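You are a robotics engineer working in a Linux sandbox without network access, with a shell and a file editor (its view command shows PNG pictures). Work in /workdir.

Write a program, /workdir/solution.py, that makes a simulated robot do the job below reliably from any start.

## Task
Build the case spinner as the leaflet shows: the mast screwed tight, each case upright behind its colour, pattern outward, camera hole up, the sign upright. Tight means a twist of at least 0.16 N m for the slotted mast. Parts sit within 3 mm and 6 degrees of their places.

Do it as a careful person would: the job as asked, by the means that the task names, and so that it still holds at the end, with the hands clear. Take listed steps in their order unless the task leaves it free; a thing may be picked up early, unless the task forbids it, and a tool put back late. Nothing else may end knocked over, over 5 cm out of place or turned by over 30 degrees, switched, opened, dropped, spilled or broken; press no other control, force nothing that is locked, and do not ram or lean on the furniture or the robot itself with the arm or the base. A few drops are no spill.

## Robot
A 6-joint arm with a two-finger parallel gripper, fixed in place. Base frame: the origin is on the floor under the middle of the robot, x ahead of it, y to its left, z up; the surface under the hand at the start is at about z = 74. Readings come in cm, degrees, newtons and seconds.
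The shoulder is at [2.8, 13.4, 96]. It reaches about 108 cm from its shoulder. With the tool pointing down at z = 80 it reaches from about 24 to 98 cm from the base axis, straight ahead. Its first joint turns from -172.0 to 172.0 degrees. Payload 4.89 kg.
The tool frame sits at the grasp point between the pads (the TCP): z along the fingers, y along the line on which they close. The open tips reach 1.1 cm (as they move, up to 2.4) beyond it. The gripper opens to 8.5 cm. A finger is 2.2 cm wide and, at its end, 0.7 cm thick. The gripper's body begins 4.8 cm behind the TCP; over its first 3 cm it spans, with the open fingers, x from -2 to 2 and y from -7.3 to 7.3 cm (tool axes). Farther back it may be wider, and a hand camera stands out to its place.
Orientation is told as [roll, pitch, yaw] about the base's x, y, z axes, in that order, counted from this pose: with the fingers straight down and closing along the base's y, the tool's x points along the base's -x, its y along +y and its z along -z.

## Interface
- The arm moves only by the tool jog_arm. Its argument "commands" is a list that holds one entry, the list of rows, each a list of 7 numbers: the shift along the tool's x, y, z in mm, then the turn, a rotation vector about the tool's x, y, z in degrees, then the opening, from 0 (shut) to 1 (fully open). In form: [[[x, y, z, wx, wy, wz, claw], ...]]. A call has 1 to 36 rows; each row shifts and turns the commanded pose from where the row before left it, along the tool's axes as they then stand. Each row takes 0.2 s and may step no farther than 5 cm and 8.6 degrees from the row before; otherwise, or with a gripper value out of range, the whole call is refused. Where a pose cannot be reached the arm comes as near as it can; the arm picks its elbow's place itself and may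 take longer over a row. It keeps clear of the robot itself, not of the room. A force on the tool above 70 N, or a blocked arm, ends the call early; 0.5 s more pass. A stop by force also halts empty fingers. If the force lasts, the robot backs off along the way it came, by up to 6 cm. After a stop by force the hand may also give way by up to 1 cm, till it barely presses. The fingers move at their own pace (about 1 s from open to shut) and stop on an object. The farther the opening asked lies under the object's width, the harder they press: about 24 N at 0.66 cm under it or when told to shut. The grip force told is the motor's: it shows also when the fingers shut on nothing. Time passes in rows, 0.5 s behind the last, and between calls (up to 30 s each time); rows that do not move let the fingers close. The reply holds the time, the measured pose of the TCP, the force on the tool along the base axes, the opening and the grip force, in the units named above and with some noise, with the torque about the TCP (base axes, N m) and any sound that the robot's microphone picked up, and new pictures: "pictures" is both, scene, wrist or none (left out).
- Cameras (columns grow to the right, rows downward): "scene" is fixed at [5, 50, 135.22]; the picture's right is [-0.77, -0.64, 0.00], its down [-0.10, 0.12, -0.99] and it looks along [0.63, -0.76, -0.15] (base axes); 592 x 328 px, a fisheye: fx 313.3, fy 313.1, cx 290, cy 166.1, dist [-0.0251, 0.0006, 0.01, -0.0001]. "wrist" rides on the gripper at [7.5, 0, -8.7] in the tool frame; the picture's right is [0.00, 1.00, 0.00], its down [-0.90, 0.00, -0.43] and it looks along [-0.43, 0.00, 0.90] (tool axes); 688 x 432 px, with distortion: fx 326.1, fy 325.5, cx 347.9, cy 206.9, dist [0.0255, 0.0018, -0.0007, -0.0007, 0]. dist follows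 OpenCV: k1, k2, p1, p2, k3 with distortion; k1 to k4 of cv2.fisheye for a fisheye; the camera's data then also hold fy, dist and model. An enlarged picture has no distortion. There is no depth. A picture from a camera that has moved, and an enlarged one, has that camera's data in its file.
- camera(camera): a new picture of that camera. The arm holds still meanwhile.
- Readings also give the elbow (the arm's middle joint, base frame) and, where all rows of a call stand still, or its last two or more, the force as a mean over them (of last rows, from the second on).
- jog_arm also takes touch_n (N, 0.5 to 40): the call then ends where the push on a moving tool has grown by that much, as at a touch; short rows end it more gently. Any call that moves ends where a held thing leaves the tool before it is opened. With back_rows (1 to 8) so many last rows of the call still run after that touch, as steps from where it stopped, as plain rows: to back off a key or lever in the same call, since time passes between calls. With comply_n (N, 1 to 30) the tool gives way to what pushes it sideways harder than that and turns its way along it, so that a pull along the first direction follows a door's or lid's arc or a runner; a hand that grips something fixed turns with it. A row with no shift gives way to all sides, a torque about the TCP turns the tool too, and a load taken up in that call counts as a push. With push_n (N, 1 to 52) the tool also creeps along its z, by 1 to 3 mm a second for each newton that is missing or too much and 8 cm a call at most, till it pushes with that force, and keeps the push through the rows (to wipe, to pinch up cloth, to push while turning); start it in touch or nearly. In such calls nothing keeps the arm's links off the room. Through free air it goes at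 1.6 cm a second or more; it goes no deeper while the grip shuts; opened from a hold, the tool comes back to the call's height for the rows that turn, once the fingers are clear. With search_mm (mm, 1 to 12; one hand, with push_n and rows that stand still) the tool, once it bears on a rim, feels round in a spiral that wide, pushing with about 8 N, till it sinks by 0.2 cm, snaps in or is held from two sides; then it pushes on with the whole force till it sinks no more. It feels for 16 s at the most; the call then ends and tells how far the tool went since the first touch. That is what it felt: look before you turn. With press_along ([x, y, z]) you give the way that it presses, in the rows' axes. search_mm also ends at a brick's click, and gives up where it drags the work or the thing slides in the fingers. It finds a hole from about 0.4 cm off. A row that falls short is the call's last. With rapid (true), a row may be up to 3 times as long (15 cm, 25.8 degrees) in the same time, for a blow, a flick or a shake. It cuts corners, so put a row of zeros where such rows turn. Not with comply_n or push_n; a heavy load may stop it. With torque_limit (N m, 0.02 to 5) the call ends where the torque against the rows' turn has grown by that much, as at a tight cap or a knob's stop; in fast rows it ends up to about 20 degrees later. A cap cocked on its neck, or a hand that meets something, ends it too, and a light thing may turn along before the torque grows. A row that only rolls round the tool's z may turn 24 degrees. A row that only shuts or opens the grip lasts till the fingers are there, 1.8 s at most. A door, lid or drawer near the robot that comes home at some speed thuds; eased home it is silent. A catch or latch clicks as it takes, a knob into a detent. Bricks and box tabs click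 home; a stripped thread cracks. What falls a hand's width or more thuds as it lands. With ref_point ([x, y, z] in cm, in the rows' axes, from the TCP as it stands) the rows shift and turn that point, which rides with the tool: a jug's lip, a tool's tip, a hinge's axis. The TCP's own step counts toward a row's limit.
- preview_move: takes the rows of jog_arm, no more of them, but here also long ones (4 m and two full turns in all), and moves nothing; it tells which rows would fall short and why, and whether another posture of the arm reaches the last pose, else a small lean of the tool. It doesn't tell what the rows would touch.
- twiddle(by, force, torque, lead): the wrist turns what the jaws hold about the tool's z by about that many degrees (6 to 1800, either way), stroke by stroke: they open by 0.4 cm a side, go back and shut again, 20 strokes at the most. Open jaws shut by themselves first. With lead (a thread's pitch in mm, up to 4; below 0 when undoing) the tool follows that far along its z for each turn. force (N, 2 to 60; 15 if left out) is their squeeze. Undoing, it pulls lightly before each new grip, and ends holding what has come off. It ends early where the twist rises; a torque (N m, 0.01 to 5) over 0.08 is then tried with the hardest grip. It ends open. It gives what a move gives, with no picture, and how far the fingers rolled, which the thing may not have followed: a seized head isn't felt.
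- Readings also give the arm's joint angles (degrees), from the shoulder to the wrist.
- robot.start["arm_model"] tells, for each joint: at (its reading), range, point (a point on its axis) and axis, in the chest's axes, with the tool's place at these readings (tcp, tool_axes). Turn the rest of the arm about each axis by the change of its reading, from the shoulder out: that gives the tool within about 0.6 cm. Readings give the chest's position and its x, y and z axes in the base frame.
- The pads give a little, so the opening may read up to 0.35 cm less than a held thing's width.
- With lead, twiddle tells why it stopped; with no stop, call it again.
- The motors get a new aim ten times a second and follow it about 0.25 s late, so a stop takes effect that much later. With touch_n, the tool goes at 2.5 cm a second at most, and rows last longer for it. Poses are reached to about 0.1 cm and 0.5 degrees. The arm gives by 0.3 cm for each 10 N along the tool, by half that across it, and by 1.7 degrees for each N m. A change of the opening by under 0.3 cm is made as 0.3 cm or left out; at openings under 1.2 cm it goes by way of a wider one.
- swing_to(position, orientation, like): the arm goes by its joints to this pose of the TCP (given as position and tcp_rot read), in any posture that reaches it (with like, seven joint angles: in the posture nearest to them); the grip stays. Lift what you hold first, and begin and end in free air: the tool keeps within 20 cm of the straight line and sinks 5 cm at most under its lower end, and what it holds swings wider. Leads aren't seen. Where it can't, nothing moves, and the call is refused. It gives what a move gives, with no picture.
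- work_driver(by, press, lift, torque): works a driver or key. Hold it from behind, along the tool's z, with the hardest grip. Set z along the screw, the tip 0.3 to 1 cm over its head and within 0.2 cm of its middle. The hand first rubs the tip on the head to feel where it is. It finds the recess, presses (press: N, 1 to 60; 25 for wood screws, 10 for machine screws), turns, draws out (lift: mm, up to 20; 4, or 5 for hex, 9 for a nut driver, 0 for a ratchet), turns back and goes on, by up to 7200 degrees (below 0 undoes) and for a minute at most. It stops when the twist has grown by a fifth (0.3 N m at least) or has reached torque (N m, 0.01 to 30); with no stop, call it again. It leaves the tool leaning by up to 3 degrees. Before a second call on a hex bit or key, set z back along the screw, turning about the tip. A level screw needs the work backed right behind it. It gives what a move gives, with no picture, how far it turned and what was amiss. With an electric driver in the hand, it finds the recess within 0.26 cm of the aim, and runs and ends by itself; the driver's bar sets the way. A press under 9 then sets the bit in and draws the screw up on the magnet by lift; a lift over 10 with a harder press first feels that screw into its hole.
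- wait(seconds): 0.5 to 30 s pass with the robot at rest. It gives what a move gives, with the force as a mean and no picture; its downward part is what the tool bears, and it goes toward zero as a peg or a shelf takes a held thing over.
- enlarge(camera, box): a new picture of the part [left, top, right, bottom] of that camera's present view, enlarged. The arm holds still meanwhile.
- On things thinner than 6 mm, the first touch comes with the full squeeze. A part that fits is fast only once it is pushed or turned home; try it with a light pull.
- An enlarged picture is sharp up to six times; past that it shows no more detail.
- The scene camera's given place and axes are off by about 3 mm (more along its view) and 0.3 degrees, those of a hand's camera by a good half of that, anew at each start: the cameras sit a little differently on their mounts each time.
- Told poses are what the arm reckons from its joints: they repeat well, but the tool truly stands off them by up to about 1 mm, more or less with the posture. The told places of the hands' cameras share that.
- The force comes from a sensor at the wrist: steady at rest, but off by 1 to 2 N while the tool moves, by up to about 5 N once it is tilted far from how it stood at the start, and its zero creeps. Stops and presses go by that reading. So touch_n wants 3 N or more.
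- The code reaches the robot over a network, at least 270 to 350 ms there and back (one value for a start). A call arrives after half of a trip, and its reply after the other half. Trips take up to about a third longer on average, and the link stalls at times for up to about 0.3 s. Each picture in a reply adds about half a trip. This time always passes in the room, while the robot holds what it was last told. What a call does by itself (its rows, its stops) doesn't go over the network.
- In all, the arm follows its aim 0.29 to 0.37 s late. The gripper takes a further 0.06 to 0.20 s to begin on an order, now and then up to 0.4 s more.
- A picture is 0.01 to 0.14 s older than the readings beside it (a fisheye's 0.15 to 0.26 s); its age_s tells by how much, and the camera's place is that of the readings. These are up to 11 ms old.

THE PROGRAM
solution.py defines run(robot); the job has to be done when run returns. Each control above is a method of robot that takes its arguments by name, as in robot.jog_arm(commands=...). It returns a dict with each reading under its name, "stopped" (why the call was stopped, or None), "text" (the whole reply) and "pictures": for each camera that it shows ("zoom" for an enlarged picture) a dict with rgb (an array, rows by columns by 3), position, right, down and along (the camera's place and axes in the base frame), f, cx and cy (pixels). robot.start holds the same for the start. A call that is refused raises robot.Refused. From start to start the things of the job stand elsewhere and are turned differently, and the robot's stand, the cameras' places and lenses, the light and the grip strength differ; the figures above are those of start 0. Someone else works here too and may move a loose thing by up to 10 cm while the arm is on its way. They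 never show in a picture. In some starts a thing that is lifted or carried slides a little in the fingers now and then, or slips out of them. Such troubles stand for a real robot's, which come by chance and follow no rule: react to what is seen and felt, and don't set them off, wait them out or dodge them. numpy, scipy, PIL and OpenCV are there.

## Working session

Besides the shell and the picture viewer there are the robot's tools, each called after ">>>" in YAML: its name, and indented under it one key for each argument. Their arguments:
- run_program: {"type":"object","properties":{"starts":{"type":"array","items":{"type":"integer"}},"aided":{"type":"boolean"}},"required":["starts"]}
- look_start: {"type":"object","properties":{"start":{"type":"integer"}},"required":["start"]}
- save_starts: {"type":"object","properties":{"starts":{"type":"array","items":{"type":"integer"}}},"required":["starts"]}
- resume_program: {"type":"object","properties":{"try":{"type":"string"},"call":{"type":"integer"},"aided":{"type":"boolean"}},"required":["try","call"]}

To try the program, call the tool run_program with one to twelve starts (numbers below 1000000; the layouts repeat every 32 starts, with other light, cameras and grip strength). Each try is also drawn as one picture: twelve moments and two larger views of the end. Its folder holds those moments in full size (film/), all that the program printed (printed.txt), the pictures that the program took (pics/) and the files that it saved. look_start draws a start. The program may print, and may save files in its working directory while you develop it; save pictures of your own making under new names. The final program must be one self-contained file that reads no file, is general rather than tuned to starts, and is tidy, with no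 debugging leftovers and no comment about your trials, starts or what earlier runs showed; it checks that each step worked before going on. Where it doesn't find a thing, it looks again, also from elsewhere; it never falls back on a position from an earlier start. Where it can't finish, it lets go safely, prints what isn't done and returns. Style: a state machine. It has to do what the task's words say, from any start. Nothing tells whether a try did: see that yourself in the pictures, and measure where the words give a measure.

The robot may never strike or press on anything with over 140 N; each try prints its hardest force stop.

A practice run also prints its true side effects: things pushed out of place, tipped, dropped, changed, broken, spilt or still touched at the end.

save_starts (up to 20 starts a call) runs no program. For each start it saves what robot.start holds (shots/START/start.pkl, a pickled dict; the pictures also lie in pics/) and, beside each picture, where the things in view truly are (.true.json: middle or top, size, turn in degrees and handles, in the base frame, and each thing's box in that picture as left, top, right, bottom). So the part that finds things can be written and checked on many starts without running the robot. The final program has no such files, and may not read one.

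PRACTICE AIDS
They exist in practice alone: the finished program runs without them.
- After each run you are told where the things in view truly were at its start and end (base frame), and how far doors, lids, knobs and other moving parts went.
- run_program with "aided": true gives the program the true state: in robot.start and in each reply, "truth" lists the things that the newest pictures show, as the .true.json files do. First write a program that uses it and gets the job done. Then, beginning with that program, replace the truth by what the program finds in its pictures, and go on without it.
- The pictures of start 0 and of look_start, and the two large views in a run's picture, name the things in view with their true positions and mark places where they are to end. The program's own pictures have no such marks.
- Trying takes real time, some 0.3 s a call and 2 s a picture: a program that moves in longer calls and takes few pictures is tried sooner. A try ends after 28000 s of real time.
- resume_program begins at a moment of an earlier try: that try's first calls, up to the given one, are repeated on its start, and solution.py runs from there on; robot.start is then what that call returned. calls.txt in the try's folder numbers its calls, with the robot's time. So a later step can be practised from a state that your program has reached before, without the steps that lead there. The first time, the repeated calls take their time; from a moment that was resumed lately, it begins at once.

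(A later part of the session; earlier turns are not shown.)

```bash
cd /workdir; python tmp/st.py 027 | cut -c1-420
```

```text
== 027_start162
disc c0.4 @53 h3.52 h3.51 h-0.04 s=.92 [-.04 .06 -.03] [-.1 -.4 -1.1]
collar c3.3 @79 h-0.08 s=.91 [-.01 -. -.09] [. -.7 .] !!CHOOSE: there is no way to put the mast on the post
END t=362 cpu=33 setbacks=7
== 027_start163
DETOUR mast c1.7 @101 g109: SLID .78 d=[-.54 .01 -1.71] r=[. -8.1 .4] true[-.08 -.07 -.04]88 g111:true[.64 -.15 1.35]94 h1.74 g114: SLID .80 d=[.16 .02 -.09] r=[. -7.2 .1] true[.69 -.12 1.5]90 h0.57
DETOUR mast c3.1
DETOUR mast c3.1 @126 g134: SLID .79 d=[-1.01 .08 .43] r=[.4 22.5 -.9] true[-.89 -.08 1.55]22 !!LOWER: the arm was stopped: stopped in row 8: the arm was bl g137: SLID .93 d=[.79 . -1.59] r=[-.3 -9. 1.] true[-.1 -.19 -.11]88 g139:true[-.57 -.17 1.68]90 h1.61 g142:true[-.48 -.22 1.51]88 h1.60 g144:true[-.53 -.17 1.44]88 h1.59 g147:true[-.49 -.13 1.47]88 h1.58 g149:true[-.47 -.13 1.47]88 h1.58 g152:true[-.49 -.13 1.49]
DETOUR mast c3.1 @166 g174: SLID .81 d=[-.84 .08 .25] r=[.4 18.7 -.6] true[-.62 -.08 .9]19 !!LOWER: the arm was stopped: stopped in row 9: the arm was bl g177: SLID .85 d=[.29 . -1.33] r=[-.3 .6 1.] true[-.05 -.22 -.06]88 g179:true[-.42 -.23 1.27]88 h1.36 g182:true[-.42 -.22 1.26]88 h1.34 g184:true[-.41 -.12 1.27]88 h1.32 g187:true[-.37 -.17 1.27]88 h1.33 g189:true[-.42 -.17 1.3]88 h1.31 g192:true[-.45 -.19 1.25]88 h
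DETOUR mast c3.6 @206 g214: SLID .78 d=[-1.01 .08 .39] r=[.3 22.4 -.9] true[-.92 -.1 1.56]22 !!LOWER: the arm was stopped: stopped in row 8: the arm was bl g217: SLID .93 d=[.78 . -1.6] r=[-.3 -8.7 1.] true[-.08 -.17 -.02]88 g219:true[-.58 -.22 1.71]90 h1.59 g222:true[-.53 -.14 1.48]88 h1.60 g224:true[-.49 -.14 1.57]88 h1.58 g227:true[-.43 -.14 1.52]88 h1.57 g229:true[-.46 -.16 1.48]88 h1.54 g232:true[-.48 -.18 1.53]
DETOUR mast c3.6 @246 g254: SLID .78 d=[-.72 .08 .12] r=[.3 11.8 -.6] true[-.62 -.14 .52]12 h-0.07
blue case c0.6 @424 h0.14 s=.85 [.09 .24 .02] [1. .2 -.1] s=.84 [.09 .2 .02] [.8 .1 .1] s=.84 [.1 .22 .02] [.9 .1 .1] s=.83 [.1 .17 -.98] [.9 .1 .1] s=.46 [.12 .08 -1.56] [1. . .8] s=.35 [-.04 -.33 -1.28] [-.6 1. .] !!CHECK: the blue case in its holder is not as it should be
blue case c0.7 @462 g472:true[.08 -.32 -.11]90 h1.37 g475:true[.04 -.31 -.08]90 h1.38 h1.34 h1.36 g484:true[.01 -.35 -.07]90 h1.01 h1.03 g489:true[.03 -.35 -.08]90 g491:true[.01 -.35 -.13]90 h1.35 g494:true[.01 -.36 -.09]90 h1.37 g496:true[.04 -.34 -.1]90 h1.27 h1.27 h1.38 h1.38 g512:true[-.08 -.33 -.15]90 h0.85 s=.08 [. .11 .02] [.4 .2 .5] s=.07 [.02 .12 -.09] [.3 .4 1.4] s=.07 [-.33 .15 -.08] [.4 2.2 2.] s=.06 [-.4
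END t=1415 cpu=78 setbacks=7
== 027_start165
DETOUR holder c2.5 @202 h0.03
DETOUR holder c2.2 @224 h0.02
sign c0.5 @372 h0.04 s=.83 [-.04 .01 .08] [. -.3 -.] gone?398] holder s=0.43
END t=1066 cpu=46 setbacks=0
== 027_start169
DETOUR collar c3.2 @53 h0.01
disc c0.5 @73 !!TAKE: the disc is not between the fingers
pink case c1.0 @268 g277:true[-.07 .33 .05]91 h0.01 s=.88 [-.06 -.04 .15] [-.9 .2 .4]
blue case c2.9 @349 g358:true[.03 -.33 .03]92 g360:true[.04 -.43 .03]90 h0.11 s=.88 [.12 -.1 .04] [-2.2 -.2 -.3]
sign c0.4 @375 h0.15 s=.81 [-.19 -. .01] [.1 .3 -.1] gone?400] holder s=0.39
END t=1041 cpu=50 setbacks=1
== 027_start173
holder green c1.5 @153 g161: SLID .91 d=[.04 -. -.3] r=[-.9 -1.3 .2] true[-.13 -.09 -.14]1 h0.08 s=.87 [-.01 .06 -.2] [.1 -.4 -.3]
END t=963 cpu=49 setbacks=0
== 027_start174
disc c0.4 @53 g61: SLID .91 d=[-.01 .01 .43] r=[-. -.1 .2] true[-.12 -.01 .41]0 h-0.04 s=.90 [.09 .01 -.05] [-.1 .1 -.2]
collar c3.1 @77 h0.88 h0.90 h-0.18 s=.89 [-.02 .02 -.08] [-.2 .7 -.]
DETOUR holder c2.6 @203 h0.15
green case c0.5 @248 {256: thud} !!CARRY: the green case slipped out of the fingers gone?270] pink case s=0.08
DETOUR green case c4.8 @347 h2.17 h2.17 h2.43 h2.44 h2.22 h2.18 h2.38 h2.40 h2.17 h2.15 h2.43 h2.43 h2.14 g399: SLID .76 d=[-.18 -.02 -.29] r=[.3 5.6 -.2] true[-.07 .02 .02]95 h2.29 !!LOWER: the green case does not go into its place g403:true[-.32 -.02 .51]178 g405:true[-.3 .01 .54]178 h0.75
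DETOUR green case c4.6 @421 g430: SLID .71 d=[.01 .01 -.27] r=[. -.2 -.] true[-.18 .1 -.03]90 h2.10 h2.12 h2.14 h2.13 h2.36 h2.41 h2.38 h2.37 h2.13 g459: SLID .74 d=[-.19 . -.09] r=[-.5 3.8 .1] true[-.12 .06 .18]93 h2.28 g463:true[-.05 .05 .34]90 h2.47 h2.51 g470:true[-.07 .03 .32]90 h2.36 h2.38 g478: SLID .63 d=[-.07 .02 -.25] r=[. 5.7 -.1] true[-.1 .16 -.18]173 g480:true[-.32 .1 .08]179 h0.15
DETOUR green case c4.5 @497 {504: thud} !!CARRY: the green case slipped out of the fingers
DETOUR green case c4.6 @536 h2.08 h2.11 h2.36 h2.39 h2.09 h2.10 h2.33 h2.36 h2.07 h2.08 h2.32 h2.32 h2.10 g587: SLID .74 d=[-.34 -.02 -.32] r=[.5 6.2 .] true[-.11 -.07 -.06]95 h2.30 !!LOWER: the green case does not go into its place h0.31
DETOUR green case c4.7 @609 !!CARRY: the green case slipped out of the fingers
DETOUR green case c4.8 @648 h2.03 h2.05 h2.37 h2.34 h2.04 h2.07 h2.30 h2.32 h2.03 h2.05 h2.31 h2.32 h2.02 g699: SLID .74 d=[-.33 -.02 -.36] r=[.4 5.4 .1] true[-.08 .01 -.1]94 h2.34 !!LOWER: the green case does not go into its place g704: SLID .75 d=[-.05 -.02 -.21] r=[-.4 4.4 -.2] true[-.04 .11 -.09]176 h0.20
END t=1776 cpu=102 setbacks=7
== 027_start176
green case c1.0 @226 g235:true[.22 .31 .09]92 h0.34 s=.75 [-.12 .17 .02] [.8 -.2 .] s=.83 [-.11 .05 .02] [.4 -.1 -.]
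pink case c1.1 @258 g268: SLID .84 d=[-.59 -.05 .39] r=[.9 7.7 1.8] true[.41 -.29 .56]92 h-0.05 s=.81 [-.03 -.02 .02] [-.1 .1 .5]
orange case c1.8 @285 g294: SLID .83 d=[-.11 -.03 .13] r=[1.1 .5 .8] true[.06 -.34 .01]91 h-0.08 s=.71 [.06 .01 .02] [.3 .2 -.3]
sign c0.5 @338 h1.57 h1.56 h0.10 h0.12 s=.89 [-.02 . .01] [. . -.2]
END t=967 cpu=49 setbacks=0
== 027_start181
ring c3.1 @28 !!TAKE: the ring slipped out of the fingers
DETOUR mast c1.9 @125 !!TAKE: the mast is not between the fingers
DETOUR mast c3.2 @147 g155: SLID .84 d=[-.05 -.01 .28] r=[-.1 .4 -.2] true[-.2 .11 .25]1 h0.11
mast c0.0 @167 h1.40 h1.38 h0.33 s=.89 [.04 .04 -.06] [-.2 .1 .] slot -44.6 true -45.0
holder blue c1.8 @244 g255: SLID .91 d=[.02 -.01 -.15] r=[-.4 -.5 .] true[-.17 .01 -.1]0 h0.10 s=.90 [.06 -.09 -.34] [-1.6 .2 .]
blue case c0.7 @349 g359: SLID .77 d=[-.55 -.01 .36] r=[.9 4.6 .9] true[.31 -.15 .2]91 g361:true[.28 . -.4]90 h-0.20 s=.89 [. -.04 .07] [-.4 .1 -.2]
END t=1119 cpu=50 setbacks=2
== 027_start184
holder blue c1.3 @128 {135: thud} !!CARRY: the holder slipped out of the fingers
holder pink c1.6 @178 h-0.09 s=.82 [-. .37 -.1] [4.2 .6 -.3] s=.64 [.03 .36 -.12] [4.2 -.1 -.5] s=.64 [.03 .37 -.12] [4.3 -.1 -.5] s=.65 [.03 .37 -1.12] [4.3 -.1 -.5] s=.43 [-.06 .24 -1.59] [3.8 1.8 -.7] s=.41 [.02 .27 -1.95] [5.5 -1.3 -.4] !!CHECK: the holder behind pink is not as it should be
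blue case c0.7 @315 g324: SLID .87 d=[-.3 -.02 .16] r=[1. .7 1.] true[-.03 -.05 -.]91 h-0.10 s=.88 [.1 -.02 -.] [.1 -.2 -.3]
orange case c0.8 @341 g351:true[.07 .33 -.07]91 h0.09 s=.78 [.02 .02 -.05] [.3 -.2 -.2]
END t=1114 cpu=55 setbacks=2
== 027_start187
mast c0.0 @101 h1.31 h1.32 h0.55 s=.90 [-.06 . -.02] [. -.1 -.] slot -82.8 true -83.0
DETOUR holder c2.9 @178 h0.06
DETOUR holder c2.1 @198 h0.02
DETOUR holder c3.5 @243 g252: SLID .91 d=[-.08 .02 .35] r=[.1 -1.2 .4] true[-.13 -.03 .42]90 h0.13
DETOUR holder c2.1 @264 h0.06
holder green c2.3 W @286 !!CARRY: the holder slipped out of the fingers
green case c0.8 @393 g403: SLID .74 d=[.01 -.05 .19] r=[.5 .6 .7] true[.02 -.27 .]91 h-0.06 s=.89 [-.01 .17 .05] [.7 .1 -.3] s=.88 [.05 .14 .06] [.6 -. -.1]
END t=1217 cpu=51 setbacks=1
== 027_start188
DETOUR mast c2.0 @53 h0.04
DETOUR holder c2.4 @221 h-0.28
DETOUR holder c2.3 @241 g250: SLID .87 d=[.44 -.01 .38] r=[-.6 -7. .6] true[-.16 -.06 -.11]1 g252:true[-.35 -.08 -.62]7 h0.53 g255:true[-.34 -.09 -.63]6 h0.57 g257:true[-.3 -.12 -.66]6 h0.54 g260:true[-.28 -.13 -.58]6 h0.52 g262:true[-.32 -.08 -.53]6 h0.50 g265: SLID .88 d=[.25 -.02 .05] r=[-.2 -3.1 -.1] true[-.33 -.05 -.55]6 h0.56
blue case c2.1 @383 g393:true[.12 -.36 -.02]92 g395:true[.12 -.4 .]90 h0.14 s=.78 [.02 .06 .04] [.2 -.3 -.5]
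END t=1109 cpu=52 setbacks=0
== 027_start189
ring c3.0 @28 h4.44 h4.46 h0.04 s=.74 [.04 -.02 -.03] [.5 -1.1 .]
DETOUR mast c2.4 @102 h-0.05
holder orange c1.2 @149 g157: SLID .87 d=[-.18 .01 .21] r=[. 2.3 -.] true[-.05 . .24]3 h-0.14 s=.90 [.03 -.01 -.11] [.6 .5 -.5]
holder blue c1.8 @198 g206: SLID .92 d=[.2 . -.03] r=[-.3 -4.4 -.1] true[.05 . .4]4 h0.11 s=.76 [.05 .03 -.45] [-.8 -.5 -.8]
DETOUR holder c2.4 @222 h0.06
DETOUR holder c2.0 @243 h0.02
holder pink c2.2 W @263 !!TAKE: the holder slipped out of the fingers
holder pink c2.2 W @287 {294: thud} !!CARRY: the holder slipped out of the fingers
pink case c0.7 @390 g399:true[-.11 .33 .03]91 g401:true[-.07 .34 .04]91 h0.16 s=.69 [-.03 -.12 .01] [-1.8 .5 .1]
END t=1239 cpu=57 setbacks=2
```

```bash
cd /workdir && wc -l src/*.py && ls tries 2>/dev/null | tail -15; ls
```

```text
   143 src/10_geometry.py
   176 src/20_parts.py
   194 src/30_hand.py
   381 src/40_sight.py
   194 src/50_world.py
   339 src/60_plan.py
   550 src/70_job.py
  1977 total
build.py
dev
devbuild.sh
pics
runs
shots
solution.py
src
start0
tmp
```

```bash
cd /workdir && cat src/70_job.py
```

```text
# --------------------------------------------------------------------------
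# The job
# --------------------------------------------------------------------------

TWIST = 0.25            # N m, with a margin over the 0.16 that count as tight
MOST_SETBACKS, MOST_PLANS = 14, 70
# Views of the table as (point seen, from the mat's middle; yaw; tilt; distance):
SURVEY_VIEWS = (((-6, 28), 0, 30, 42), ((-4, 26), -90, 10, 42), ((-2, -4), -90, 10, 42), ((-6, -8), 0, 30, 42),
                ((-6, -34), 0, 30, 42), ((-4, -20), 90, 10, 42), ((0, -40), 90, 20, 42))
FOOT_VIEWS = (((0, 0), 130, 12, 30), ((0, 0), 45, 25, 30), ((0, 0), -45, 25, 40), ((0, 0), -130, 12, 30))
# Where a part is tried next if it does not go in:
CASE_NUDGES = [shift(x, y) for x, y in ((0, 0), (0, 0.15), (0, -0.15), (0.4, 0), (-0.4, 0), (0, 0.3), (0, -0.3))]
SIGN_NUDGES = [turn(z=angle) for angle in (0, 0, 1.5, -1.5, 3, -3)]
RACK_NUDGES = [shift(y=y) for y in (0, 0.15, -0.15, 0.3, -0.3, 0.45, -0.45)]


class Step:
    """A part's place on the part of an earlier step, and how far above that place it is lined up."""

    def __init__(self, name, kind, base, place, rise, turns=(0,)):
        self.name, self.kind, self.base, self.place, self.rise, self.turns = name, kind, base, place, rise, turns
        self.part = None

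    def seats(self):
        return [self.base.part.pose @ self.place @ turn(z=angle) for angle in self.turns]

    def nearest_seat(self, where):
        seats = self.seats()
        if len(seats) > 2:
            return seats[0] @ turn(z=heading((inverse(seats[0]) @ where)[:3, 0]))
        return min(seats, key=lambda seat: gap(seat, where)[1])

    def at_rest(self, where):
        """The pose that the part takes when it is let go in its nearest seat: a case leans on its holder's front."""
        return self.nearest_seat(where) @ (shift(y=0.09) @ turn(x=3) if self.base.kind is HOLDER else np.eye(4))

    def holds(self, thing):
        """Tells whether a part is near enough to its seat."""
        seat = self.nearest_seat(thing.pose)
        x, y, z = (inverse(seat) @ thing.pose)[:3, 3]
        return not thing.is_lost and math.hypot(x, y) < 0.25 and -0.6 < z < 0.3 and gap(seat, thing.pose)[1] < 5.5


def leaflet_stages():
    """The leaflet's pictures in their order; the steps within one may come in any order."""
    def on_post(kind, height):
        return Step(f'the {kind.name} on the post', kind, foot, shift(z=height), STUD_TOP + 1.0 - height, range(0, 360, 30))

    foot = Step('the foot on the mat', FOOT, None, None, 0)
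    ring, disc = on_post(RING, FOOT_TOP), on_post(DISC, FOOT_TOP + RING_HEIGHT)
    collar, mast = on_post(COLLAR, FOOT_TOP + RING_HEIGHT + DISC_HEIGHT), on_post(MAST, SHOULDER)
    holders = [Step(f'the holder behind {colour}', HOLDER, disc,
                    turn(z=90 * side) @ shift(PEG_CIRCLE, 0, DISC_PLATE) @ turn(z=90), PEG_HEIGHT + 1.2)
               for side, colour in enumerate(COLOURS)]
    cases = [Step(f'the {colour} case in its holder', CASES[colour], holder, shift(z=HOLDER_FLOOR),
                  HOLDER_FRONT - HOLDER_FLOOR + 1.5) for colour, holder in zip(COLOURS, holders)]
    sign = Step('the sign in the slot', SIGN, mast, shift(z=MAST_HEIGHT - SLOT_DEPTH), SLOT_DEPTH + 1.0, (0, 180))
    return [[foot], [ring], [disc], [collar], [mast], holders, cases, [sign]]


class State(enum.Enum):
    """Each state's value names the method of Job that does its work and gives the next state."""
    SURVEY = 'survey'
    CHOOSE = 'choose'
    SEARCH = 'search'
    REACH = 'reach'
    TAKE = 'take'
    CARRY = 'carry'
    LOWER = 'lower'
    REGRIP = 'regrip'
    TIGHTEN = 'tighten'
    RELEASE = 'release'
    CHECK = 'check'
    REVIEW = 'review'
    RECOVER = 'recover'
    GIVE_UP = 'give_up'
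    END = 'end'


class Job:
    """The state machine."""

    def __init__(self, robot):
        self.robot, self.arm, self.world = robot, Arm(robot), World()
        self.planner = Planner(self.world, self.arm.kinematics)
        self.camera = Camera(robot.start['pictures']['wrist'], self.arm.told)
        self.stages = leaflet_stages()
        self.steps = [step for stage in self.stages for step in stage]
        self.step = None        # the step at hand; none while a part is only moved aside
        self.plan = None
        self.way_out = None     # the free pose from which the hand went in close
        self.is_carrying = False
        self.is_in_doubt = False    # something went wrong since what is built was last looked over
        self.setbacks = self.plans_made = 0

    def run(self):
        state = State.SURVEY
        while state is not State.END:
            try:
                state = getattr(self, state.value)()
            except Exception as trouble:
                print(f'Trouble in state {state.name}: {trouble}')
                self.setbacks += 1
                if state is State.GIVE_UP:
                    state = State.END
                else:
                    state = State.RECOVER if self.setbacks < MOST_SETBACKS + 3 else State.GIVE_UP

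    # Means that the states share

    def due(self):
        """The open steps of the first stage that is not finished."""
        return next(filter(None, ([step for step in stage if step.part is None] for stage in self.stages)), [])

    def go(self, *waypoints, **options):
        why = self.arm.move(*waypoints, **options)
        self.check_grip()
        if why:
            raise Trouble(f'the arm was stopped: {why}')

    def check_grip(self):
        if self.is_carrying:
            thing, grasp = self.plan.thing, self.plan.grasp
            thing.pose = self.arm.tool @ inverse(grasp.tool)
            if self.arm.width < 0.5 * grasp.width or 'left the tool' in self.arm.reading['text']:
                self.is_carrying, thing.is_lost = False, True
                raise Trouble(f'the {thing.kind.name} slipped out of the fingers')

    def travel(self, goal):
        if self.is_carrying:
            thing, grasp = self.plan.thing, self.plan.grasp
            self.go(*self.planner.route(self.arm.aim, goal, grasp.width, thing, grasp), stride=2.5, swing=6.0)
        else:
            self.go(*self.planner.route(self.arm.aim, goal, max(self.arm.width, self.arm.opening)))

    def look(self):
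        view = View(self.robot.camera(camera='wrist')['pictures']['wrist'], self.camera, self.arm.told, self.arm.width)
        self.arm.agree_with(view.tool)
        return view

    def look_closer(self, view, point):
        """An enlarged view of what is round a point in the view that was taken last."""
        middle = np.clip(view.project(point), 45, np.array(view.clear.shape[::-1]) - 45)
        picture = self.robot.enlarge(camera='wrist', box=np.r_[middle - 44, middle + 44].round().astype(int).tolist())
        return View(picture['pictures']['zoom'], self.camera, self.arm.told, self.arm.width)

    def look_from(self, sights):
        """Views for each (point, yaw, tilt, distance) that the arm can look along."""
        views = []
        for sight in sights:
            tool = self.planner.viewpoint(*sight, self.camera)
            if tool is not None:
                self.travel(tool)
                self.arm.set_opening(FULL_OPENING)
                views.append(self.look())
        if not views:
            raise Trouble('there is no place to look from')
        return views

    def look_round(self, point, yaws, distance=28):
        side = 1 if self.arm.kinematics.attitude(self.arm.aim)[2] > 0 else -1
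        return self.look_from([(point, side * yaw, 28, distance) for yaw in yaws])

    def look_over_mat(self, sights):
        middle = self.world.the(MAT).middle
        return self.look_from([(middle + (*spot, 1.6), *angles) for spot, *angles in sights])

    def shut_on_part(self):
        thing, width = self.plan.thing, self.plan.grasp.width
        self.arm.set_opening(0.0)
        if self.arm.width < 0.5 * width or abs(self.arm.width - width) > 0.45:
            raise Trouble(f'the fingers did not shut on the {thing.kind.name}')

    def lift(self, seen_from):
        """Notes how the part was last seen to sit between the fingers, and lifts it."""
        grasp = self.plan.grasp
        off = inverse(seen_from) @ self.plan.thing.pose @ grasp.tool
        grasp.tool = grasp.tool @ shift(-off[0, 3], 0, -off[2, 3])
        self.is_carrying, self.way_out = True, None
        self.go(shift(z=LIFT) @ self.arm.aim, stride=0.8)

    def let_go(self):
        """Opens the fingers and takes them off the part."""
        away = way_off(self.arm.aim)
        self.is_carrying, self.way_out = False, shift(*RETREAT * away) @ self.arm.aim
        self.arm.set_opening(max(self.arm.opening, self.plan.grasp.opening))
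        if self.plan.grasp.clings:
            self.go(shift(*2.2 * unit(away * (1, 1, 0))) @ self.arm.aim, stride=0.5)
        self.go(shift(*3 * away) @ self.arm.aim, stride=1.0)
        self.go(self.way_out, stride=2.0)
        self.way_out = None

    def measure_grip(self, view):
        """Finds the part in the hand; one that is seen to have slid in the fingers is from now on held as it is.

        A ring is too low to slide far, and the thin sign is seen edge-on, which hides a slide.
        """
        plan, thing = self.plan, self.plan.thing
        held = Thing(thing.kind, view.tool @ inverse(plan.grasp.tool))
        firm = self.world.fit(held, [view], GRIPPED, thing, frame=view.tool, reaches=(0.8, 0.4, 0.2, 0.1)[not thing.kind.rack:])
        thing.pose = firm.pose
        if thing.kind in (RING, COLLAR) or (thing.kind is SIGN and plan.grasp.can_build):
            return
        slides = itertools.product((0,), (0, -10, 10)) if firm.all_round > 0.7 else itertools.product((0, 0.9), range(-21, 22, 7))
        guesses = [shift(z=-drop) @ view.tool @ turn(y=swing) @ inverse(plan.grasp.tool) for drop, swing in slides]
        slid = max((self.world.fit(Thing(thing.kind, guess), [view], SLID, thing, frame=view.tool, reaches=(1.5, 0.8, 0.4, 0.2, 0.1))
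                    for guess in guesses), key=lambda fit: fit.all_round)
        if slid.all_round > max(firm.all_round + 0.1, WELL_SEEN):
            thing.pose, plan.grasp.tool = slid.pose, inverse(slid.pose) @ view.tool
            if self.step and self.planner.cost_at(thing, plan.grasp, plan.goal, plan.rise) == math.inf:
                raise Trouble(f'the {thing.kind.name} cannot be put in as it is held')

    def follow_goal(self, view):
        """Brings the place of the step at hand up to date."""
        base = self.step.base.part
        place = inverse(base.pose) @ self.plan.goal
        if self.step.kind is not DISC and not self.world.follow_spinner([view]):
            raise Trouble('the spinner is not where it was')
        if base.kind is MAST:
            self.world.follow(base, [view], BUILT_IN, reaches=(0.5, 0.25, 0.12))
        self.plan.goal = base.pose @ place

    def above_goal(self, is_measured=True):
        """The part's pose when it is lined up: high enough for a slide that is not seen, and off a holder's tall wall."""
        margin = SAG if self.plan.thing.kind.rack or not is_measured else 0.0
        aside = 0.0 if self.step is None or self.step.base.kind is not HOLDER else 0.3 if is_measured else 1.2
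        return shift(z=self.plan.rise + margin) @ self.plan.goal @ shift(y=-aside)

    def line_up(self, nudge):
        """Measures the part in the hand and its place in one picture, and moves it right above that."""
        for _ in range(4):
            view = self.look()
            self.measure_grip(view)
            if self.step:
                self.follow_goal(view)
            now, wanted = self.plan.thing.pose, self.above_goal() @ nudge
            distance, angle = gap(now, wanted)
            if angle < 0.7:
                wanted[:3, :3] = now[:3, :3]
            self.go(wanted @ inverse(now) @ self.arm.aim, stride=1.0, swing=3.0)
            if distance < 0.2 and angle < 1.5:
                return

    def feel_way_down(self):
        """Lowers the lined-up part to a little under its goal at most; tells whether it came to bear on something."""
        x, y, z = (self.plan.goal - self.above_goal())[:3, 3]
        ways = (0, 0, z + self.plan.rise), (x, y, z + self.plan.rise - 0.8), (x, y, z - 0.7)
        return self.arm.feel(*(shift(*way) @ self.arm.aim for way in ways), force=4 if self.plan.thing.kind.rack else 6, stride=0.2)

    def centre_in_slot(self):
        """Eases the sign in the hand, and brings it along the slot to the middle."""
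        goal = self.plan.goal
        along = goal[:3, 0] * (inverse(self.plan.thing.pose) @ goal)[0, 3]
        self.go(shift(z=0.7) @ self.arm.aim, shift(*along + 0.7 * UP) @ self.arm.aim, stride=0.3)
        self.arm.feel(shift(z=-1.2) @ self.arm.aim, force=4, stride=0.2)

    def height(self):
        """How far the part in the hand is above its goal."""
        self.check_grip()
        return self.plan.thing.pose[2, 3] - self.plan.goal[2, 3]

    def locate(self, step, thing):
        """Finds a part in or near its seat from two sides, and if need be from more, or takes it for lost; gives the views."""
        world, views = self.world, []
        thing.pose, thing.is_lost = step.at_rest(thing.pose), False
        for yaws in ((55, -55), (100, 0, -100)):
            views += self.look_round(carry(thing.pose, (0, 0, 1.5 * thing.kind.half[2])), yaws)
            world.follow_spinner(views)
            seat = step.at_rest(thing.pose)
            fit = world.fit(Thing(thing.kind, seat), views, SEATED, thing, frame=seat, reaches=(0.8, 0.4, 0.2, 0.12))
            if fit.support >= WELL_SEEN and step.holds(fit.thing):
                break
        else:
            guesses = [Thing(thing.kind, shift(z=rise) @ seat) for rise in (0, 1, 2.5, 4.5)]
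            fit = max([fit] + [world.fit(guess, views, GUESSED, thing) for guess in guesses], key=lambda fit: fit.support)
        thing.pose, thing.is_lost = fit.pose, fit.support < WELL_SEEN
        return views

    def accept(self, step, thing):
        thing.pose, thing.base, step.part = step.at_rest(thing.pose), step.base.part, thing
        print(f'Done: {step.name}')

    def reopen(self, step):
        """Makes a step due again, and those that build on it."""
        print(f'No longer in its place: {step.name}')
        for later in self.steps:
            if later.base is step and later.part:
                later.part.is_lost = True
                self.reopen(later)
        step.part.base, step.part = None, None

    # The states

    def survey(self):
        """Finds the mat, learns the camera's errors from the foot and the disc, and finds the parts."""
        world = self.world
        for x, y in ((62, 11), (66, -15), (66, 37), (52, 11), (78, 11)):
            if not world.every(MAT):
                views = self.look_from([(np.array([x, y, TABLE_TOP]), 0, 24, 55)])
                self.camera.learn_tint(views[0])
                world.search(MAT, views, (45, -50), (100, 70), least=0.3)
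        wide, near = self.look_over_mat(SURVEY_VIEWS), self.look_over_mat(FOOT_VIEWS)
        self.camera.learn_mount(wide + near)
        world.search_table([FOOT, DISC], wide, least=0.3)
        for thing in map(world.the, (MAT, FOOT, DISC)):
            thing.pose = world.grounded(thing, thing).pose
        adjust([world.the(FOOT), world.the(DISC)], wide + near, world.things, LEVEL, camera=self.camera)
        world.follow(world.the(MAT), wide, LEVEL)
        world.search_table(world.missing(), wide)
        world.find_peg(wide + near)
        self.steps[0].part = world.the(FOOT)
        return State.SEARCH if world.missing() else State.CHOOSE

    def choose(self):
        """Plans the easiest of the steps that are due, or else a move that makes one of them possible."""
        pairs = [(step, thing) for step in self.due() for thing in self.world.loose(step.kind)]
        for step, thing in pairs:
            if step.holds(thing) and thing.kind is not MAST:
                self.accept(step, thing)
                return State.CHOOSE
        self.plans_made += 1
        if self.due() and (self.setbacks >= MOST_SETBACKS or self.plans_made > MOST_PLANS):
            return State.GIVE_UP
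        if (self.due() and not pairs) or any(thing.is_lost for thing in self.world.things):
            return State.SEARCH
        if self.is_in_doubt or not self.due():
            return State.REVIEW
        options = [(plan, step) for step, thing in pairs
                   for plan in itertools.islice(self.planner.plans(thing, step.seats(), step.rise), 1)]
        if options:
            self.plan, self.step = min(options, key=lambda option: option[0].cost)
            for thing in self.planner.in_the_way(self.plan.thing, self.plan.goal):
                for plan in self.planner.ways_aside(thing, {'upright', thing.rest}):
                    self.plan, self.step = plan, None
                    return State.REACH
            return State.REACH
        for step, thing in pairs:
            self.plan, self.step = self.planner.detour(thing, step.seats(), step.rise), None
            if self.plan:
                return State.REACH
        for _, thing in pairs:
            thing.is_lost = True
        raise Trouble(f'there is no way to put {self.due()[0].name}')

    def search(self):
        """Looks for lost parts in their seats and round where they were, and then all over the table from new sides."""
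        world = self.world
        for thing in [thing for thing in world.things if thing.is_lost]:
            spot = np.array([*thing.middle[:2], TABLE_TOP + 2])
            for step in self.due():
                if thing.is_lost and step.kind is thing.kind and math.dist(spot[:2], step.seats()[0][:2, 3]) < 5:
                    self.locate(step, thing)
            if thing.is_lost:
                views = self.look_from([(spot, yaw, tilt, 40) for yaw, tilt in ((-80, 20), (0, 30), (80, 20))])
                world.search(thing.kind, views, spot[:2] - 18, spot[:2] + 18)
        if world.missing():
            vary = self.planner.random.uniform
            sights = [(spot + vary(-5, 5, 2), yaw + vary(-40, 40), vary(10, 35), vary(34, 46)) for spot, yaw, _, _ in SURVEY_VIEWS]
            world.search_table(world.missing(), self.look_over_mat(sights))
        world.things = [thing for thing in world.things if not thing.is_lost]
        if self.due() and not any(world.loose(step.kind) for step in self.due()):
            raise Trouble(f'the {self.due()[0].kind.name} cannot be found')
        return State.CHOOSE

    def reach(self):
        """Brings the hand over the part, and makes sure that it lies as it was planned."""
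        thing, grasp = self.plan.thing, self.plan.grasp
        planned = thing.pose
        hover = thing.as_taken @ grasp.tool @ shift(z=-APPROACH)
        yaw = self.arm.kinematics.attitude(hover)[2]
        views = self.look_from([(thing.middle, yaw - math.copysign(70, yaw), 28, 28)])
        if self.planner.clearances([hover], FULL_OPENING, self.planner.obstacles()).min() < 1.5:
            self.arm.set_opening(grasp.opening)
        self.travel(hover)
        views.append(self.look())
        fit = self.world.recognise(thing, views)
        if fit.support < WELL_SEEN or self.world.fit(fit.thing, views[-1:], SEATED, thing, reaches=(0.2,)).support < 0.3:
            thing.is_lost = True
            raise Trouble(f'the {thing.kind.name} is not where it was')
        thing.pose = fit.pose
        if np.linalg.norm(carry(planned, thing.kind.corners) - carry(thing.pose, thing.kind.corners), axis=1).max() > 0.7:
            return State.CHOOSE
        return State.TAKE

    def take(self):
        """Puts the fingers round the part, looks whether it is still there, shuts them and lifts it."""
        thing, grasp = self.plan.thing, self.plan.grasp
        tool = thing.as_taken @ grasp.tool
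        self.way_out = tool @ shift(z=-APPROACH)
        self.arm.set_opening(grasp.opening)
        self.go(self.way_out, tool @ shift(z=-7), stride=2.0)
        if self.arm.feel(tool, force=6):
            raise Trouble(f'the fingers met something on their way to the {thing.kind.name}')
        view = self.look()
        if not self.world.follow(thing, [view], AT_HAND, reaches=(0.5, 0.25, 0.12)):
            thing.is_lost = True
            raise Trouble(f'the {thing.kind.name} is not between the fingers')
        if self.step and thing.kind is MAST and gap(thing.pose, self.plan.goal)[0] < 1.0:
            return State.TIGHTEN
        seen_from = view.tool
        if thing.as_taken is not thing.pose:    # a part that leans in its rack would jam there
            thing.pose = thing.levelled(carry(thing.footing, thing.kind.rack.centre)).pose
            self.go(thing.pose @ grasp.tool, stride=0.4)
            seen_from = self.arm.aim
        self.shut_on_part()
        self.lift(seen_from)
        return State.CARRY

    def carry(self):
        self.travel(self.above_goal(is_measured=False) @ self.plan.grasp.tool)
        return State.LOWER

    def lower(self):
        """Lowers the part till it bears on something; where that is not yet its place, it feels round or tries again."""
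        plan, kind = self.plan, self.plan.thing.kind
        home, rim = 0.9 if kind.rack or kind is MAST else 0.45, plan.rise - 0.6
        is_flat = Thing(kind, plan.goal).is_on_edge
        nudges = [np.eye(4)] * 4 if not is_flat else RACK_NUDGES if not self.step else SIGN_NUDGES if kind is SIGN else CASE_NUDGES
        for attempt, nudge in enumerate(nudges):
            self.line_up(nudge)
            self.way_out = self.arm.aim
            is_borne = self.feel_way_down()
            if self.height() > home:
                self.measure_grip(self.look())
            if self.step and kind.rack is not CASE_RACK and home - 0.23 < self.height() < rim:
                self.arm.press_down(12, 3)
                if kind is SIGN and self.height() < home:
                    self.centre_in_slot()
            height = self.height()
            if is_borne and (height < home or (attempt > 1 and not self.step and not is_flat)):
                return State.TIGHTEN if self.step and kind is MAST else State.RELEASE
            self.go(self.way_out, stride=1.0)
            if is_flat and (height > rim or not is_borne or (plan.can_regrip and self.arm.width < plan.grasp.width - 0.15)):
                break
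        if plan.can_regrip:
            return State.REGRIP
        raise Trouble(f'the {kind.name} does not go into its place')

    def regrip(self):
        """Stands a flat part that may have slid on the mat, where the opened fingers keep it upright, and takes it anew."""
        plan, thing = self.plan, self.plan.thing
        plan.can_regrip, self.way_out = False, None
        stand = self.planner.way_down(plan, self.planner.open_places(thing, thing.kind.rests['upright']))
        self.travel(shift(z=stand.rise + SAG) @ stand.goal @ stand.grasp.tool)
        self.way_out = self.arm.aim
        if not self.arm.feel(shift(z=-SAG) @ stand.goal @ stand.grasp.tool, force=4, stride=0.2):
            raise Trouble(f'the {thing.kind.name} does not reach the mat')
        self.is_carrying, thing.pose, plan.grasp = False, stand.goal, copy.copy(plan.chosen)
        for span in (5, 1):
            tool = thing.pose @ plan.grasp.tool
            self.arm.set_opening(plan.grasp.width + 1.2)
            self.go(tool_pose(tool[:3, 3] - 0.4 * UP, self.arm.kinematics.attitude(tool)[2]), stride=0.5, swing=3.0)
            self.arm.set_opening(plan.grasp.width + 0.2)
            if not self.world.follow_along(thing, self.look(), span):
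                thing.is_lost = True
                raise Trouble(f'the {thing.kind.name} does not stand between the fingers')
        self.arm.set_opening(plan.grasp.width + 1.2)
        self.go(thing.pose @ plan.grasp.tool, stride=0.5, swing=3.0)
        self.shut_on_part()
        self.lift(self.arm.aim)
        return State.CARRY

    def tighten(self):
        """Turns the mast down its thread until the twist has risen to what is asked."""
        plan = self.plan
        self.is_carrying, self.way_out, plan.thing.pose = False, shift(z=RETREAT) @ self.arm.aim, plan.goal
        distance, angle = gap(plan.grasp.tool, plan.chosen.tool)
        if distance > 0.4 or angle > 1.5:
            self.arm.set_opening(plan.grasp.opening)
            self.go(shift(z=THREAD_LENGTH) @ plan.goal @ plan.chosen.tool, stride=1.0, swing=3.0)
        for _ in range(4):
            self.arm.call('twiddle', by=1800, force=20, torque=TWIST, lead=THREAD_PITCH)
            self.arm.opening, why = self.arm.width, self.arm.reading['stopped']
            if why:
                break
        if 'rose to the torque' not in str(why):
            self.let_go()
            raise Trouble(f'the mast did not get tight: {why}')
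        return State.RELEASE

    def release(self):
        self.plan.thing.pose = self.plan.goal
        self.let_go()
        return State.CHECK if self.step else State.CHOOSE

    def check(self):
        """Looks whether the part sits in its place, and whether the loose things are still in theirs."""
        thing, step, foot = self.plan.thing, self.step, self.world.the(FOOT)
        stand = foot.pose
        views = self.locate(step, thing)
        if not step.holds(thing):
            raise Trouble(f'{step.name} is not as it should be')
        if thing.kind is MAST:
            top = step.at_rest(thing.pose) @ shift(z=MAST_HEIGHT)
            thing.pose = top @ shift(z=-MAST_HEIGHT) @ turn(z=slot_heading(self.look_closer(views[-1], top[:3, 3]), top))
        self.accept(step, thing)
        if gap(stand, foot.pose)[0] < 0.25:
            self.world.move(foot, stand)    # as it was measured from right above, which is truer
        self.world.check_loose_things(views)
        return State.CHOOSE

    def review(self):
        """Looks whether what was built on the disc and the mast still holds; if not, its step becomes due again."""
        views = self.look_round(self.world.the(FOOT).middle + 6 * UP, (80, 0, -80), 36)
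        if not self.world.follow_spinner(views):
            raise Trouble('the spinner cannot be made out')
        for step in self.steps[1:]:
            if step.part and step.base.kind is not FOOT and self.world.is_gone(step.part, views):
                self.locate(step, step.part)
                if not step.holds(step.part):
                    self.reopen(step)
        self.is_in_doubt = False
        if self.due():
            self.world.check_loose_things(views)
            return State.CHOOSE
        print('The case spinner is built.')
        return State.END

    def recover(self):
        """Backs the hand away; a part that it still holds is set down."""
        if self.steps[0].part is None:
            return State.SURVEY
        way_out, self.way_out, self.is_in_doubt = self.way_out, None, True
        if self.plan:
            self.planner.failures[self.plan.chosen] += 1
            if not self.is_carrying and self.arm.opening == 0:
                self.arm.set_opening(self.plan.grasp.opening)
        if way_out is not None:
            self.go(way_out, stride=1.0)
        if self.is_carrying:
            thing = self.plan.thing
            shunned = None if self.step else Thing(thing.kind, self.plan.goal).rest
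            self.plan, self.step = self.planner.way_down(self.plan, self.planner.free_places(thing, thing.kind.rests), shunned), None
            return State.CARRY
        return State.CHOOSE

    def give_up(self):
        """Says what is not done, stands what the hand holds on whatever is under it, and lifts the hand clear."""
        print('Not done:', ', '.join(step.name for step in self.steps if step.part is None))
        if self.is_carrying:
            self.arm.feel(shift(z=TABLE_TOP + 2 - self.arm.aim[2, 3]) @ self.arm.aim, force=4)
        if self.plan:
            self.let_go()
        return State.END


def run(robot):
    Job(robot).run()
```

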